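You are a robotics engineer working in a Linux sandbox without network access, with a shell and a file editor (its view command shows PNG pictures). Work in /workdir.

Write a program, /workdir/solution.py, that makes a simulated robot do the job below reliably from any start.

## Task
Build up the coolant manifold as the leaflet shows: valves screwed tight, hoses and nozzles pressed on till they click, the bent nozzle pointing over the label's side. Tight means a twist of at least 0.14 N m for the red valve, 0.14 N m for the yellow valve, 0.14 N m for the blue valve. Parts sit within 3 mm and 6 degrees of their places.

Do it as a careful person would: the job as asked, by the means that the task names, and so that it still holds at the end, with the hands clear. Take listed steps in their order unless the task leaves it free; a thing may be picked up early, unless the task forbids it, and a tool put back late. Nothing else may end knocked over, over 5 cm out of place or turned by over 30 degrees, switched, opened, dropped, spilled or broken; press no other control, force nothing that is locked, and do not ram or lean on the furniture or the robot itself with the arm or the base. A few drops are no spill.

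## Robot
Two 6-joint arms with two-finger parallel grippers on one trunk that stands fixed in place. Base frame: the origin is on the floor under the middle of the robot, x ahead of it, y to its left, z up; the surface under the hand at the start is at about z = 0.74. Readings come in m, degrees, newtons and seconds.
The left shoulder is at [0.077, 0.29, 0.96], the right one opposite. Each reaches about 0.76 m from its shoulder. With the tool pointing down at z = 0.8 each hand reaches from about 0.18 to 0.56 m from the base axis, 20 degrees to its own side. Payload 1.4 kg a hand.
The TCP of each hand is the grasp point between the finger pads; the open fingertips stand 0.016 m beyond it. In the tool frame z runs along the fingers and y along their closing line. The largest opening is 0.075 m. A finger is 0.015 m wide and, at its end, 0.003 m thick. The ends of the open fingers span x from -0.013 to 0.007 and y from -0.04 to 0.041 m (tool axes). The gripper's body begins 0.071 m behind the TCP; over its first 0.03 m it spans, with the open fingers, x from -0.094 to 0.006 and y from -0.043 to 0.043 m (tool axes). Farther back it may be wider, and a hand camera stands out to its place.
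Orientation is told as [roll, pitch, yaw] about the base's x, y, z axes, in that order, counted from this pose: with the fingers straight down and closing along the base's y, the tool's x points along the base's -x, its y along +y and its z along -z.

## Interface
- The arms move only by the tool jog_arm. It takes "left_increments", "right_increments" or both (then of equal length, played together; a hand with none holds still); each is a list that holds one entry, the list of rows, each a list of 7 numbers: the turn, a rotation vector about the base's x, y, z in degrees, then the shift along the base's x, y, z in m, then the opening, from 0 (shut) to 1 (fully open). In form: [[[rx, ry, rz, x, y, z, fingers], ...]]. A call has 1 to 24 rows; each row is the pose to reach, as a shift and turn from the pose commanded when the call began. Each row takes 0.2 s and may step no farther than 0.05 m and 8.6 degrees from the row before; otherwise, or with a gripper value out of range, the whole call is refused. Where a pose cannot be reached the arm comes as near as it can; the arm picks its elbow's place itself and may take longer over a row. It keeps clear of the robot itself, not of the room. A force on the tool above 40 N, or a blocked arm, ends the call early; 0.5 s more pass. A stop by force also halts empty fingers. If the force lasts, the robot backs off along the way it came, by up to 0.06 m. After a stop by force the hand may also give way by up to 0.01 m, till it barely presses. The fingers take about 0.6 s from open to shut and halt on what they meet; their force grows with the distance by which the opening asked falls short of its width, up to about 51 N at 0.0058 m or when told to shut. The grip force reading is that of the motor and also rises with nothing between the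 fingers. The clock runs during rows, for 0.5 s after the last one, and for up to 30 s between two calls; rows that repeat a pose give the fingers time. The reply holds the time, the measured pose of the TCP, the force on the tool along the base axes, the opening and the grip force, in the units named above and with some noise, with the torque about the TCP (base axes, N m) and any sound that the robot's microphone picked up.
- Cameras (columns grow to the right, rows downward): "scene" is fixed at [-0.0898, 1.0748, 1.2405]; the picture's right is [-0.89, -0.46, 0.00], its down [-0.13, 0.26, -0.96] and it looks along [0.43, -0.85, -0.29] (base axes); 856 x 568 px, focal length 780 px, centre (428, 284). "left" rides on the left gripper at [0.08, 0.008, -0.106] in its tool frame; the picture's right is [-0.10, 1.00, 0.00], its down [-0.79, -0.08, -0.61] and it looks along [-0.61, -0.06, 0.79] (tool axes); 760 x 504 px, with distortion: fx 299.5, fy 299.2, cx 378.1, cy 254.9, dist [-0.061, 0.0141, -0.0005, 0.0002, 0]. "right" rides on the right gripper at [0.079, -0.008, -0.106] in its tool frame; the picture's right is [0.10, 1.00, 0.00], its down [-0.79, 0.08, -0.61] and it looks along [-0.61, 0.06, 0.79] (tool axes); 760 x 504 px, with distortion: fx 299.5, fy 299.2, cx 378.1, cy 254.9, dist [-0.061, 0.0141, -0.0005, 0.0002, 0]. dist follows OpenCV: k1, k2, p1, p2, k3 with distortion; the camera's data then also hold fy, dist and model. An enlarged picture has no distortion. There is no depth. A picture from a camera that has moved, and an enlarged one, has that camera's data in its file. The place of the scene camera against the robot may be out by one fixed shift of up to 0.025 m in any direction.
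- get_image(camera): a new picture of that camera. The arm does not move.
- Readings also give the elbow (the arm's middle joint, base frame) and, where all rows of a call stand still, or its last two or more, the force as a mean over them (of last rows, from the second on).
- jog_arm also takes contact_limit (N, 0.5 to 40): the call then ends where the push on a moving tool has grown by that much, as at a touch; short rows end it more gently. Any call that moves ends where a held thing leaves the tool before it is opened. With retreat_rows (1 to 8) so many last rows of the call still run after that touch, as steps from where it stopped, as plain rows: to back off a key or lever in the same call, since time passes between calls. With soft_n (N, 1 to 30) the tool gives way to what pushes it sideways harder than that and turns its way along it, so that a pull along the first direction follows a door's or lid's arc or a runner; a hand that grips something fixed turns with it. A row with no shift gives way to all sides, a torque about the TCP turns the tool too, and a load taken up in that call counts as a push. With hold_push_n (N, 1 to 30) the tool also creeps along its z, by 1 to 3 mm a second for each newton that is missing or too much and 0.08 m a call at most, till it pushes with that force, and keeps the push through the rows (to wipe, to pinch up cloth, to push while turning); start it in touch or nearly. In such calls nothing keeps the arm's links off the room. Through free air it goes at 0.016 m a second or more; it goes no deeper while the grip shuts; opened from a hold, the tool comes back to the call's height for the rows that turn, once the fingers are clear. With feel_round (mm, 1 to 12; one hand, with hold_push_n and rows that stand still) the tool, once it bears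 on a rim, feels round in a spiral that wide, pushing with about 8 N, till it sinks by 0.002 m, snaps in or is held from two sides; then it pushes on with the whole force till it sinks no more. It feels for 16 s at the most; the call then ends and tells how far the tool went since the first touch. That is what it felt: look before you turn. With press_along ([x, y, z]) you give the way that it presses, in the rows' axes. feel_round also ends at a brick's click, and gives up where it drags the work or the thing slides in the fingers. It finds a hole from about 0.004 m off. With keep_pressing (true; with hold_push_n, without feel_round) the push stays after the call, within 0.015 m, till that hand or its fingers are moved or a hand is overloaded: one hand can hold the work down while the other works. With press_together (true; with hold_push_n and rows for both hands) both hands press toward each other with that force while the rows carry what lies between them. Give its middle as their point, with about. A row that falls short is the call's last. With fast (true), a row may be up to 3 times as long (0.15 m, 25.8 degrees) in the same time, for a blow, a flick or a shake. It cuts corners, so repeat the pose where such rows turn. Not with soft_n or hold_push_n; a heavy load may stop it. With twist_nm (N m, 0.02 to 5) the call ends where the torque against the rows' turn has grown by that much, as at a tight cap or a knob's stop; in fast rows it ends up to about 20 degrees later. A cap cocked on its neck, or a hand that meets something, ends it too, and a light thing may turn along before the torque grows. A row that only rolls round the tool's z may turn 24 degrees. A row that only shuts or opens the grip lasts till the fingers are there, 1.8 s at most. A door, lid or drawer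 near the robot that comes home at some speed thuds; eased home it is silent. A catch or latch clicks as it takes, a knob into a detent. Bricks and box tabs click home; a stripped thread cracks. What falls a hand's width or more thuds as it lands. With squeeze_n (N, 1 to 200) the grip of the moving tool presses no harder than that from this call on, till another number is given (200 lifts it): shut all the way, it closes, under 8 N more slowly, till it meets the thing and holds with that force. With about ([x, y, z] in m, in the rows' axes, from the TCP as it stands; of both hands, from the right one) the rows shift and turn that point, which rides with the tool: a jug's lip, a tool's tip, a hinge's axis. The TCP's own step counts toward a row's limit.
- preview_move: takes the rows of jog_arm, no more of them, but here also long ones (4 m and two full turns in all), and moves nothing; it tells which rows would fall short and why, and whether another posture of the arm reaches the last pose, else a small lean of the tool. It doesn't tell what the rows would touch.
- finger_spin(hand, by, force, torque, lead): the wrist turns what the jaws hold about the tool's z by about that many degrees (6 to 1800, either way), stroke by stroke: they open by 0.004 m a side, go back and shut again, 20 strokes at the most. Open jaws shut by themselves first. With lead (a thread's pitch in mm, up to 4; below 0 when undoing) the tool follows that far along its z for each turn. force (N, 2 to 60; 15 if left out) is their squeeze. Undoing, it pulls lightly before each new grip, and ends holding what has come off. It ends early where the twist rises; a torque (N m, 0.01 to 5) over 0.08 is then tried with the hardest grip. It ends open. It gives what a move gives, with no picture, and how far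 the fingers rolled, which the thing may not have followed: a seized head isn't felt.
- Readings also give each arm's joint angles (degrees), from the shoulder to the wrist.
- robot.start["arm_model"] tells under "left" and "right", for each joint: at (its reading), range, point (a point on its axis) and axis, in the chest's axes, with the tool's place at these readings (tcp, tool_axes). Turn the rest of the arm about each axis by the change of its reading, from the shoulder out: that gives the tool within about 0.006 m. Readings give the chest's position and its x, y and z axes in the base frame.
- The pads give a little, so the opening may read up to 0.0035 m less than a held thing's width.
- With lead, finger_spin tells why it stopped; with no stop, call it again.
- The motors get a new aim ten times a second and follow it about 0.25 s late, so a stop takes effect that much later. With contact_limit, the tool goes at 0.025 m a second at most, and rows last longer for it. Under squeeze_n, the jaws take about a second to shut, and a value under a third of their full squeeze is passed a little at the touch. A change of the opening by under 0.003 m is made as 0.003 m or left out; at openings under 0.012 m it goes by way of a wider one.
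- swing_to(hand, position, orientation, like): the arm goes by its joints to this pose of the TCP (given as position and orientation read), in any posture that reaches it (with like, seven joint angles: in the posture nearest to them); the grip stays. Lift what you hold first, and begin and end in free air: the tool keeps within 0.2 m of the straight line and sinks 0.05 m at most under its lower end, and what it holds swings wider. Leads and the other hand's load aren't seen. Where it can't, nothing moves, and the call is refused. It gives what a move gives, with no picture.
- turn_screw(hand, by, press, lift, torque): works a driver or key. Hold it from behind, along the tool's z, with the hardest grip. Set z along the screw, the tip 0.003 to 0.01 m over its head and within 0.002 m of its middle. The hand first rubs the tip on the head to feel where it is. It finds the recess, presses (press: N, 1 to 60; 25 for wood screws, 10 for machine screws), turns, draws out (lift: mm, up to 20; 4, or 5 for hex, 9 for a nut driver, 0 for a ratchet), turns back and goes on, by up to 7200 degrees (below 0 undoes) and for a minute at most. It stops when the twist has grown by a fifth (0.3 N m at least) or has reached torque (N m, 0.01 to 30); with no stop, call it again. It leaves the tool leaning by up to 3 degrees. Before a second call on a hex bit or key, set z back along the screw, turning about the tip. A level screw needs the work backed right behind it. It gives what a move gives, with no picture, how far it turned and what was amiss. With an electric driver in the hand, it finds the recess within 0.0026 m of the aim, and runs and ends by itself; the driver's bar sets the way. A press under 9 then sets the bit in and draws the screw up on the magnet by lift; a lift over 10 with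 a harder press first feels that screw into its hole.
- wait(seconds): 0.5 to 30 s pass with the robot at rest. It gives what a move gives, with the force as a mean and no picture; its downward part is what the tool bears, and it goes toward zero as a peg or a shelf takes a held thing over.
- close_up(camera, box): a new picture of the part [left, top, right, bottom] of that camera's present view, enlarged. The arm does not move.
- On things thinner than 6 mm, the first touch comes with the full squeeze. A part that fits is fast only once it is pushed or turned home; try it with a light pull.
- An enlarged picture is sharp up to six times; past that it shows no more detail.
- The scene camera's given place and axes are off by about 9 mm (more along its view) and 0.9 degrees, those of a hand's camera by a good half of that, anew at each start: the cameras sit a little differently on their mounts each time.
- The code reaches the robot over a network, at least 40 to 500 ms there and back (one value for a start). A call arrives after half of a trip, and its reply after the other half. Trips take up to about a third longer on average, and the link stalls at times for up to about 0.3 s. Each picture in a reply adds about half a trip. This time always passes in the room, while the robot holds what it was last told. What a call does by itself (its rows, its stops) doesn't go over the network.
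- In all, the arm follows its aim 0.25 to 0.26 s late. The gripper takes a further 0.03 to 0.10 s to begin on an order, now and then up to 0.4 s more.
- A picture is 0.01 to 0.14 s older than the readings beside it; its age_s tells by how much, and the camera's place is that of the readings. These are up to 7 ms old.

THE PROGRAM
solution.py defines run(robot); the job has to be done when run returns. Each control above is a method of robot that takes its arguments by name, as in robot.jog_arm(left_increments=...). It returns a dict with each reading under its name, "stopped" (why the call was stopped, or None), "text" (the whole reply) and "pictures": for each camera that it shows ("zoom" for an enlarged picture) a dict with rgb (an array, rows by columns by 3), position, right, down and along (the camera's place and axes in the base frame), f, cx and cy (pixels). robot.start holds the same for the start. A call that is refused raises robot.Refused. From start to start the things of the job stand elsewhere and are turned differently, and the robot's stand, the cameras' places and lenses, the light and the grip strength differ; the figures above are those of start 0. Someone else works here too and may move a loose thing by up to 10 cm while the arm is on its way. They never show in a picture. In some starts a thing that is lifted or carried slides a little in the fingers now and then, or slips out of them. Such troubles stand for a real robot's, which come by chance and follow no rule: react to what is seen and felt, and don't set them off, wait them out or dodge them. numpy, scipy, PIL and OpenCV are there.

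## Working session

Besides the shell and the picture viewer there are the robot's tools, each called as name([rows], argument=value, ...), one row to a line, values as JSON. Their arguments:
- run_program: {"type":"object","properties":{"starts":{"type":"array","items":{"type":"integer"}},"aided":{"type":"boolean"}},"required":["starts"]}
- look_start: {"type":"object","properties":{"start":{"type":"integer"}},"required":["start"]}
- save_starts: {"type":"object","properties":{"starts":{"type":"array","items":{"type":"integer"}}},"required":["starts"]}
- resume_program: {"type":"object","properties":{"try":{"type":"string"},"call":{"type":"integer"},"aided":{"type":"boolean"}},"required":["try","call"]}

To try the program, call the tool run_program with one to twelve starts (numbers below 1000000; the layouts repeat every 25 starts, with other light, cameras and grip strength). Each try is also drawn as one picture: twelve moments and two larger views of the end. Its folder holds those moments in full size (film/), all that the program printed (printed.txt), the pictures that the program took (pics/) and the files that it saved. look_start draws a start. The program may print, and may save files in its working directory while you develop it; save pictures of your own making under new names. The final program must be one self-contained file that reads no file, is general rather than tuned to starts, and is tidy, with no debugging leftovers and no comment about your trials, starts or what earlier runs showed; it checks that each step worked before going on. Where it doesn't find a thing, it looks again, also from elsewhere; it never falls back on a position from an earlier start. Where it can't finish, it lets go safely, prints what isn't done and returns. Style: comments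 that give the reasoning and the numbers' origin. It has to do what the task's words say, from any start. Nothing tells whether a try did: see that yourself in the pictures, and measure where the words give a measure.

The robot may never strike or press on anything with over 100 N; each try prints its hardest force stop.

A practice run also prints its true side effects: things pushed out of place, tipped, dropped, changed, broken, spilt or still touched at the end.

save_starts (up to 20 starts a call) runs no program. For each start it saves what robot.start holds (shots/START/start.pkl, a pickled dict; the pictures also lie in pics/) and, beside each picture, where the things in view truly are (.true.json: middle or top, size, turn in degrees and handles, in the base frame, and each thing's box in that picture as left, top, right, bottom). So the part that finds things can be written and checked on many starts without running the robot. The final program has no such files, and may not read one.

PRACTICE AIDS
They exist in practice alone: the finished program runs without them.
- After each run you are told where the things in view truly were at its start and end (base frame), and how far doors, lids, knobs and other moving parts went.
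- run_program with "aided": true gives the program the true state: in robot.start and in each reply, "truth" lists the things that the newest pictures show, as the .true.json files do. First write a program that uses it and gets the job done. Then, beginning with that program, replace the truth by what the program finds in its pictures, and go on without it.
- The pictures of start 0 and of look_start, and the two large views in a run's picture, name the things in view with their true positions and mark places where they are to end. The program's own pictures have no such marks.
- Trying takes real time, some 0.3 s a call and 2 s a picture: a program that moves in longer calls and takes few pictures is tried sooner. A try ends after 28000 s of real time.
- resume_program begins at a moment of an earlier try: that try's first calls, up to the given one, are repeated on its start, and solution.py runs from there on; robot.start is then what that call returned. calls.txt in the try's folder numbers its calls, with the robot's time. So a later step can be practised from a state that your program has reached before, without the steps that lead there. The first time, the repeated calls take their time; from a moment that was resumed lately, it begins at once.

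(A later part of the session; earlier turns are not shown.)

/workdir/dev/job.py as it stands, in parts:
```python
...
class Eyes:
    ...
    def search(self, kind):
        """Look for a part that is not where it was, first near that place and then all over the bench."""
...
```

View /tmp/m.png

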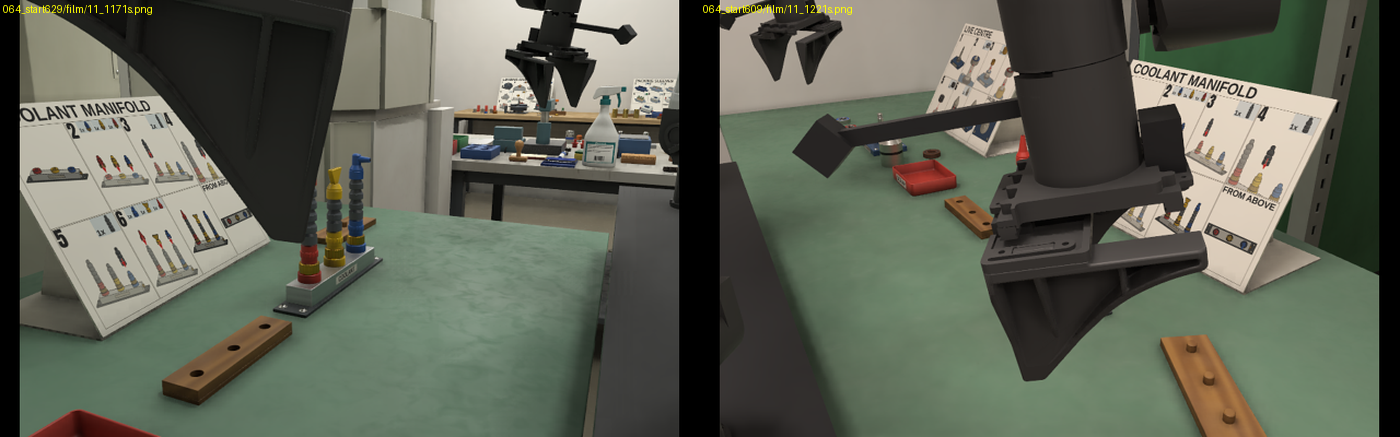

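```bash
cd /workdir/dev; cat vis.py
```

```text
from kin import *
#BEGIN
def ramp(x, zero, one):
    return np.clip((x - zero) / (one - zero), 0.0, 1.0)


def chroma(rgb):
    logs = np.log(rgb + 4.0)
    return logs[..., 0] - logs[..., 1], logs[..., 2] - logs[..., 1]


def likeness(rgb, colour, cast):
    u, v = chroma(rgb)
    u, v = u - cast[0], v - cast[1]
    hue, strength = np.degrees(np.arctan2(v, u)), np.hypot(u, v)
    green = -(0.86 * u + 0.51 * v)
    if colour == 'red':
        return ramp(hue, -40, -28) * ramp(hue, 30, 15) * ramp(strength, 0.2, 0.5)
    if colour == 'yellow':
        return ramp(hue, -115, -100) * ramp(hue, -58, -68) * ramp(strength, 0.35, 0.7)
    if colour == 'brass':
        return ramp(hue, -115, -100) * ramp(hue, -40, -52) * ramp(strength, 0.35, 0.7)
    if colour == 'blue':
        return ramp(hue, 85, 105) * ramp(hue, 170, 150) * ramp(strength, 0.15, 0.35)
    if colour == 'wood':
        return ramp(hue, -76, -68) * ramp(hue, -28, -38) * ramp(strength, 0.15, 0.3) * ramp(strength, 1.3, 1.0)
    if colour == 'bench':
        return ramp(green, 0.09, 0.16) * ramp(np.abs(0.51 * u - 0.86 * v), 0.22, 0.12)
    if colour == 'grey':
        return ramp(green, 0.18, 0.10) * ramp(strength, 0.28, 0.16)
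    return np.ones_like(u)


def colour_cast(rgb):
    smooth = cv2.blur(rgb.astype(np.float32), (3, 3))[::2, ::2]
    u, v = chroma(smooth)
    green = (u < -0.08) & (u > -0.45) & (v < -0.03) & (v > -0.4) & (smooth[..., 1] > 70)
    return np.array([np.median(u[green]) + 0.2, np.median(v[green]) + 0.12])


class Picture:
    def __init__(self, data, cast):
        self.rgb = data['rgb']
        self.smooth = cv2.GaussianBlur(self.rgb.astype(np.float32), (0, 0), 0.7)
        self.size = np.array(self.rgb.shape[1::-1])
        self.f = np.array([data['f'], data.get('fy', data['f'])])
        self.centre = np.array([data['cx'], data['cy']]) - 0.5
        self.dist = data.get('dist')
        self.cast = cast
        self.maps = {}

    def project(self, P):
        xy = P[..., :2] / np.maximum(P[..., 2:], 0.005)
        if self.dist is not None:
            k1, k2, p1, p2, _ = self.dist
            x, y = xy[..., 0], xy[..., 1]
            r2 = np.minimum(x * x + y * y, 3.0)
            s = 1 + k1 * r2 + k2 * r2 * r2
            xy = np.stack([x * s + 2 * p1 * x * y + p2 * (r2 + 2 * x * x),
                           y * s + 2 * p2 * x * y + p1 * (r2 + 2 * y * y)], -1)
        return xy * self.f + self.centre

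    def ray(self, uv):
        uv = np.asarray(uv, float)
        xy = (uv - self.centre) / self.f
        for _ in range(6):
            P = np.concatenate([xy, np.ones_like(xy[..., :1])], -1)
            xy = xy + (uv - self.project(P)) / self.f
        return P

    def inside(self, uv, border=0):
        return ((uv >= border) & (uv <= self.size - 1 - border)).all(-1)

    def map(self, colour):
        if colour not in self.maps:
            self.maps[colour] = likeness(self.smooth, colour, self.cast).astype(np.float32)
        return self.maps[colour]


def sample(image, uv):
    uv = uv.astype(np.float32)
    return cv2.remap(image, uv[..., 0], uv[..., 1], cv2.INTER_LINEAR, borderMode=cv2.BORDER_REPLICATE)


def lathe(profile_mm, n=32):
    a = np.arange(n) * 2 * np.pi / n
    z, r = np.array(profile_mm, float).T / 1000
    r = r[:, None] * (1 + (1 - np.cos(np.pi / n)) * 2 / 3)
    return np.stack(np.broadcast_arrays(r * np.cos(a), r * np.sin(a), z[:, None]), -1).reshape(-1, 3)


def block(x, y, z):
    return np.array([[a, b, c] for a in x for b in y for c in z], float) / 1000


def placed(body, T):
    return [(apply(T, points), colour) for points, colour in body]


def draw(mask, uv, value=1):
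    hull = cv2.convexHull(np.clip(uv, -4000, 4000).astype(np.float32))
    cv2.fillConvexPoly(mask, np.round(hull * 8).astype(np.int32), value, shift=3)


def silhouette(picture, body, X):
    mask = np.zeros(picture.rgb.shape[:2], np.uint8)
    for points, _ in body:
        P = apply(X, points)
        P = P[P[:, 2] > 0.01]
        if len(P) > 3:
            draw(mask, picture.project(P))
    return mask


def outline(picture, body, X, hidden=None, count=260):
    rims = []
    mask = silhouette(picture, [piece for piece in body if piece[1] != 'metal'], X)
    for points, colour in body:
        P = apply(X, points)
        if colour is None or P[:, 2].min() < 0.02:
            continue
        order = cv2.convexHull((P[:, :2] / P[:, 2:]).astype(np.float32), returnPoints=False).ravel()
        ring = points[np.append(order, order[0])]
        run = np.append(0, np.cumsum(np.linalg.norm(np.diff(picture.project(apply(X, ring)), axis=0), axis=1)))
        rims.append((ring, run, colour))
    spacing = max(2.0, min(8.0, sum(run[-1] for _, run, _ in rims) / count))
    found = [np.zeros((0, 3)), np.zeros((0, 2)), np.zeros(0, 'U6')]
    for ring, run, colour in rims:
        at = np.arange(0.5 * spacing, run[-1], spacing)[:, None] + [0, -1, 1]
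        P = np.stack([np.interp(at, run, ring[:, k], period=run[-1]) for k in range(3)], -1)
        uv = picture.project(apply(X, P.reshape(-1, 3))).reshape(-1, 3, 2)
        along = unit(uv[:, 2] - uv[:, 1] + 1e-9)
        normal = np.stack([along[:, 1], -along[:, 0]], -1)
        keep = picture.inside(uv[:, 0], 4)
        x, y = np.clip(np.round(uv[:, 0] + 2.2 * normal), 0, picture.size - 1).astype(int).T
        keep &= mask[y, x] == 0
        if hidden is not None:
            keep &= hidden[y, x] == 0
        found = [np.concatenate(pair) for pair in zip(found, (P[keep, 0], normal[keep], np.full(keep.sum(), colour, 'U6')))]
    return found


def find_edges(picture, uv, normal, colours, reach, per_mm):
    deep = int(np.clip(2 * per_mm, 3, 20))
    steps = np.arange(-reach - deep - 1, reach + deep + 2)
    line = uv[:, None] + steps[:, None] * normal[:, None]
    along = normal[:, None, ::-1] * [1, -1]
    rgb = sum(sample(picture.smooth, line + k * along) for k in (-1, 0, 1)) / 3
    root = np.sqrt(rgb + 10)
    slope = np.linalg.norm(np.roll(root, -1, 1) - np.roll(root, 1, 1), axis=2)
    same = np.zeros(line.shape[:2])
    for colour in set(colours):
        same[colours == colour] = likeness(rgb[colours == colour], colour, picture.cast)

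    def at(values, offset):
        return values[:, deep + 1 + offset:][:, :2 * reach + 1]

    def most(values, offsets):
        return np.maximum.reduce([at(values, k) for k in offsets])

    before, here, after = at(slope, -1), at(slope, 0), at(slope, 1)
    sharp = np.maximum(here - np.minimum(at(slope, -3), at(slope, 3)), 0)
    coloured = (np.minimum(here / 1.2, 1 + here / 20) * (0.03 + most(same, range(-deep, -1)))
                * (1 - 0.93 * at(same, 3)))
    plain = (np.minimum(sharp / 0.5, 1 + sharp / 20) * (0.25 + 0.75 * most(same, range(-deep, -1)))
             * (1 - 0.5 * at(same, 3)))
    if deep > 5:
        plain *= 1 - 0.6 * ramp(most(slope, range(4, deep * 2 // 3 + 1)), 0.3, 0.7)
    score = np.where(np.isin(colours, ('grey', 'metal'))[:, None], plain, coloured)
    score *= (here >= before) & (here >= after) & (here > 0.2)
    offsets = np.arange(-reach, reach + 1)
    score *= np.exp(-0.75 * (offsets / reach) ** 2)
    best = score.argmax(1)
    rows = np.arange(len(best))
    a, b, c = before[rows, best], here[rows, best], after[rows, best]
    shift = offsets[best] + np.clip(0.5 * (a - c) / np.minimum(a - 2 * b + c, -1e-6), -0.5, 0.5)
    return shift, np.minimum(score[rows, best] * 2.5, 1.0)


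def nudge(X, step):
    return X @ pose(Rotation.from_rotvec(step[:3]).as_matrix(), step[3:])


def departure(X0, X):
    D = inv(X0) @ X
    return np.r_[Rotation.from_matrix(D[:3, :3]).as_rotvec(), D[:3, 3]]


def edge_terms(picture, body, X, hidden, reach):
    points, normal, colours = outline(picture, body, X, hidden)
    if not len(points):
        return np.zeros((0, 6)), np.zeros(0), np.zeros(0)
    uv = picture.project(apply(X, points))
    per_mm = picture.f[0] / np.median(apply(X, points)[:, 2]) / 1000
    shift, weight = find_edges(picture, uv, normal, colours, reach, per_mm)
    motions = [np.cross(axis, points) for axis in np.eye(3)] + list(np.eye(3))
    J = np.stack([((picture.project(apply(X, points + 1e-6 * m)) - uv) * normal).sum(1) / 1e-6 for m in motions], 1)
    return J, shift, weight


def fit(views, body, X, spread, reaches=(12, 8, 5, 3, 3, 3), X0=None):
    X0 = X if X0 is None else X0
    prior = inv(spread)
    for reach in reaches:
        J, shift, weight = (np.concatenate(t) for t in zip(*[edge_terms(p, body, X, h, reach) for p, h in views]))
        step, off = np.zeros(6), departure(X0, X)
        for scale in (reach, reach / 2, max(reach / 4, 0.7), max(reach / 6, 0.6)):
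            w = weight / (1 + ((shift - J @ step) / scale) ** 2) ** 2 / max(2.0, reach / 2) ** 2
            H = (J.T * w) @ J + prior
            step = np.linalg.solve(H, (J.T * w) @ shift - prior @ off)
        X = nudge(X, step)
    good = (np.abs(shift - J @ step) < 1.3) & (weight > 0.3)
    return X, inv(H), good.sum() / max(len(good), 20)
#END
def camera_pose(p):
    R=np.array([p['right'],p['down'],p['along']]).T; u,_,v=np.linalg.svd(R)
    return pose(u@v,p['position'])
def overlay(picture,body,X,hidden=None,img=None,reach=3):
    img=picture.rgb.astype('u1').copy() if img is None else img
    P,n,c=outline(picture,body,X,hidden)
    if not len(P): return img
    uv=picture.project(apply(X,P)); s,w=find_edges(picture,uv,n,c,reach,picture.f[0]/np.median(apply(X,P)[:,2])/1000)
    for a,b,ww in zip(uv,s,w): cv2.circle(img,tuple(np.round(a*8).astype(int)),10,(0,255,255) if abs(b)<1.3 and ww>.3 else (255,0,255),-1,shift=3)
    return img
```

```bash
cd /workdir; cat runs/06[04]_*/replies.txt | grep -i "^heard\|^sound" | sed 's/[0-9.]\+/N/g' | sort | uniq -c | sort -rn | head; python3 - <<'E'
import re,glob
for f in sorted(glob.glob('runs/064_*/out.txt')):
    cur=None; out=[]
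    for l in open(f):
        m=re.search(r'\] screw (\w+)',l)
        if m: cur=[m.group(1)[0],None,[]]; out.append(cur)
        m=re.search(r'\]   free (\S+)',l)
        if m: cur[1]=m.group(1)
        m=re.search(r'\]   leg (\S+) (\S+)',l)
        if m: cur[2].append(float(m.group(2)))
    print(f[9:17],' | '.join('%s f%s n%d %s'%(c[0],c[1],len(c[2]),c[2][-4:]) for c in out))
E
grep -h "STOP" runs/064_*/out.txt | cut -c1-110 | head -20
```

```text
     89 heard: snap
      1 heard: thud
start602 r f0.03 n15 [0.06, 0.04, 0.37, 0.32] | y f0.03 n15 [0.11, 0.37, 0.31, 0.37] | b f0.04 n13 [0.16, 0.25, 0.49, 0.39]
start605 r f0.06 n14 [-0.06, 0.07, 0.24, 0.39] | y f0.0 n9 [0.01, 0.04, 0.44, 0.27] | b f0.02 n10 [0.14, 0.38, 0.51, 0.31]
start609 r f0.02 n14 [0.07, 0.06, 0.25, 0.47] | y f0.09 n17 [0.09, 0.25, 0.29, 0.3] | b f0.05 n12 [0.0, 0.06, 0.46, 0.27]
start619 r f0.08 n17 [0.33, 0.19, 0.46, 0.28] | y f0.03 n15 [0.04, 0.07, 0.25, 0.34] | b f0.06 n12 [-0.0, 0.08, 0.32, 0.41]
start620 r f0.01 n11 [0.03, 0.02, 0.27, 0.34] | y f0.01 n11 [0.01, 0.07, 0.33, 0.28] | b f0.03 n11 [0.17, 0.26, 0.27, 0.43]
start629 r f0.09 n16 [0.38, 0.14, 0.48, 0.34] | y f0.06 n14 [-0.0, 0.17, 0.29, 0.43] | b f0.01 n7 [-0.01, 0.01, 0.2, 0.31]
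start635 r f0.0 n11 [0.01, 0.16, 0.4, 0.34] | y f0.02 n15 [0.02, 0.2, 0.32, 0.31] | b f0.0 n12 [0.01, 0.13, 0.26, 0.32]
start638 r f0.03 n16 [0.07, 0.04, 0.47, 0.26] | y f0.02 n14 [0.0, 0.04, 0.31, 0.23] | b f0.0 n8 [0.02, 0.06, 0.34, 0.24]
[325 778s] STOP stopped in row 7 (right hand): the arm was blocked; the commanded pose is now the measured one
[581 1274s] STOP stopped in row 9 (left hand): the arm was blocked; the commanded pose is now the measured one
[583 1278s] STOP stopped in row 10 (left hand): the arm was blocked; the commanded pose is now the measured on
[585 1282s] STOP stopped in row 10 (left hand): the arm was blocked; the commanded pose is now the measured on
[243 506s] STOP stopped in row 6 (left hand): the held thing left the tool; the commanded pose is now the meas
[607 1120s] STOP stopped in row 9 (left hand): the arm was blocked; the commanded pose is now the measured one
[609 1123s] STOP stopped in row 9 (left hand): the arm was blocked; the commanded pose is now the measured one
[611 1126s] STOP stopped in row 10 (left hand): the arm was blocked; the commanded pose is now the measured on
[624 1256s] STOP stopped in row 5 (right hand): the held thing left the tool; the commanded pose is now the me
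[77 176s] STOP stopped in row 11 (left hand): the held thing left the tool; the commanded pose is now the meas
[584 1164s] STOP stopped in row 8 (right hand): the held thing left the tool; the commanded pose is now the me
[74 146s] STOP stopped in row 7 (left hand): the held thing left the tool; the commanded pose is now the measu
[189 391s] STOP stopped in row 5 (right hand): the held thing left the tool; the commanded pose is now the mea
[415 868s] STOP stopped in row 10 (right hand): the held thing left the tool; the commanded pose is now the me
```

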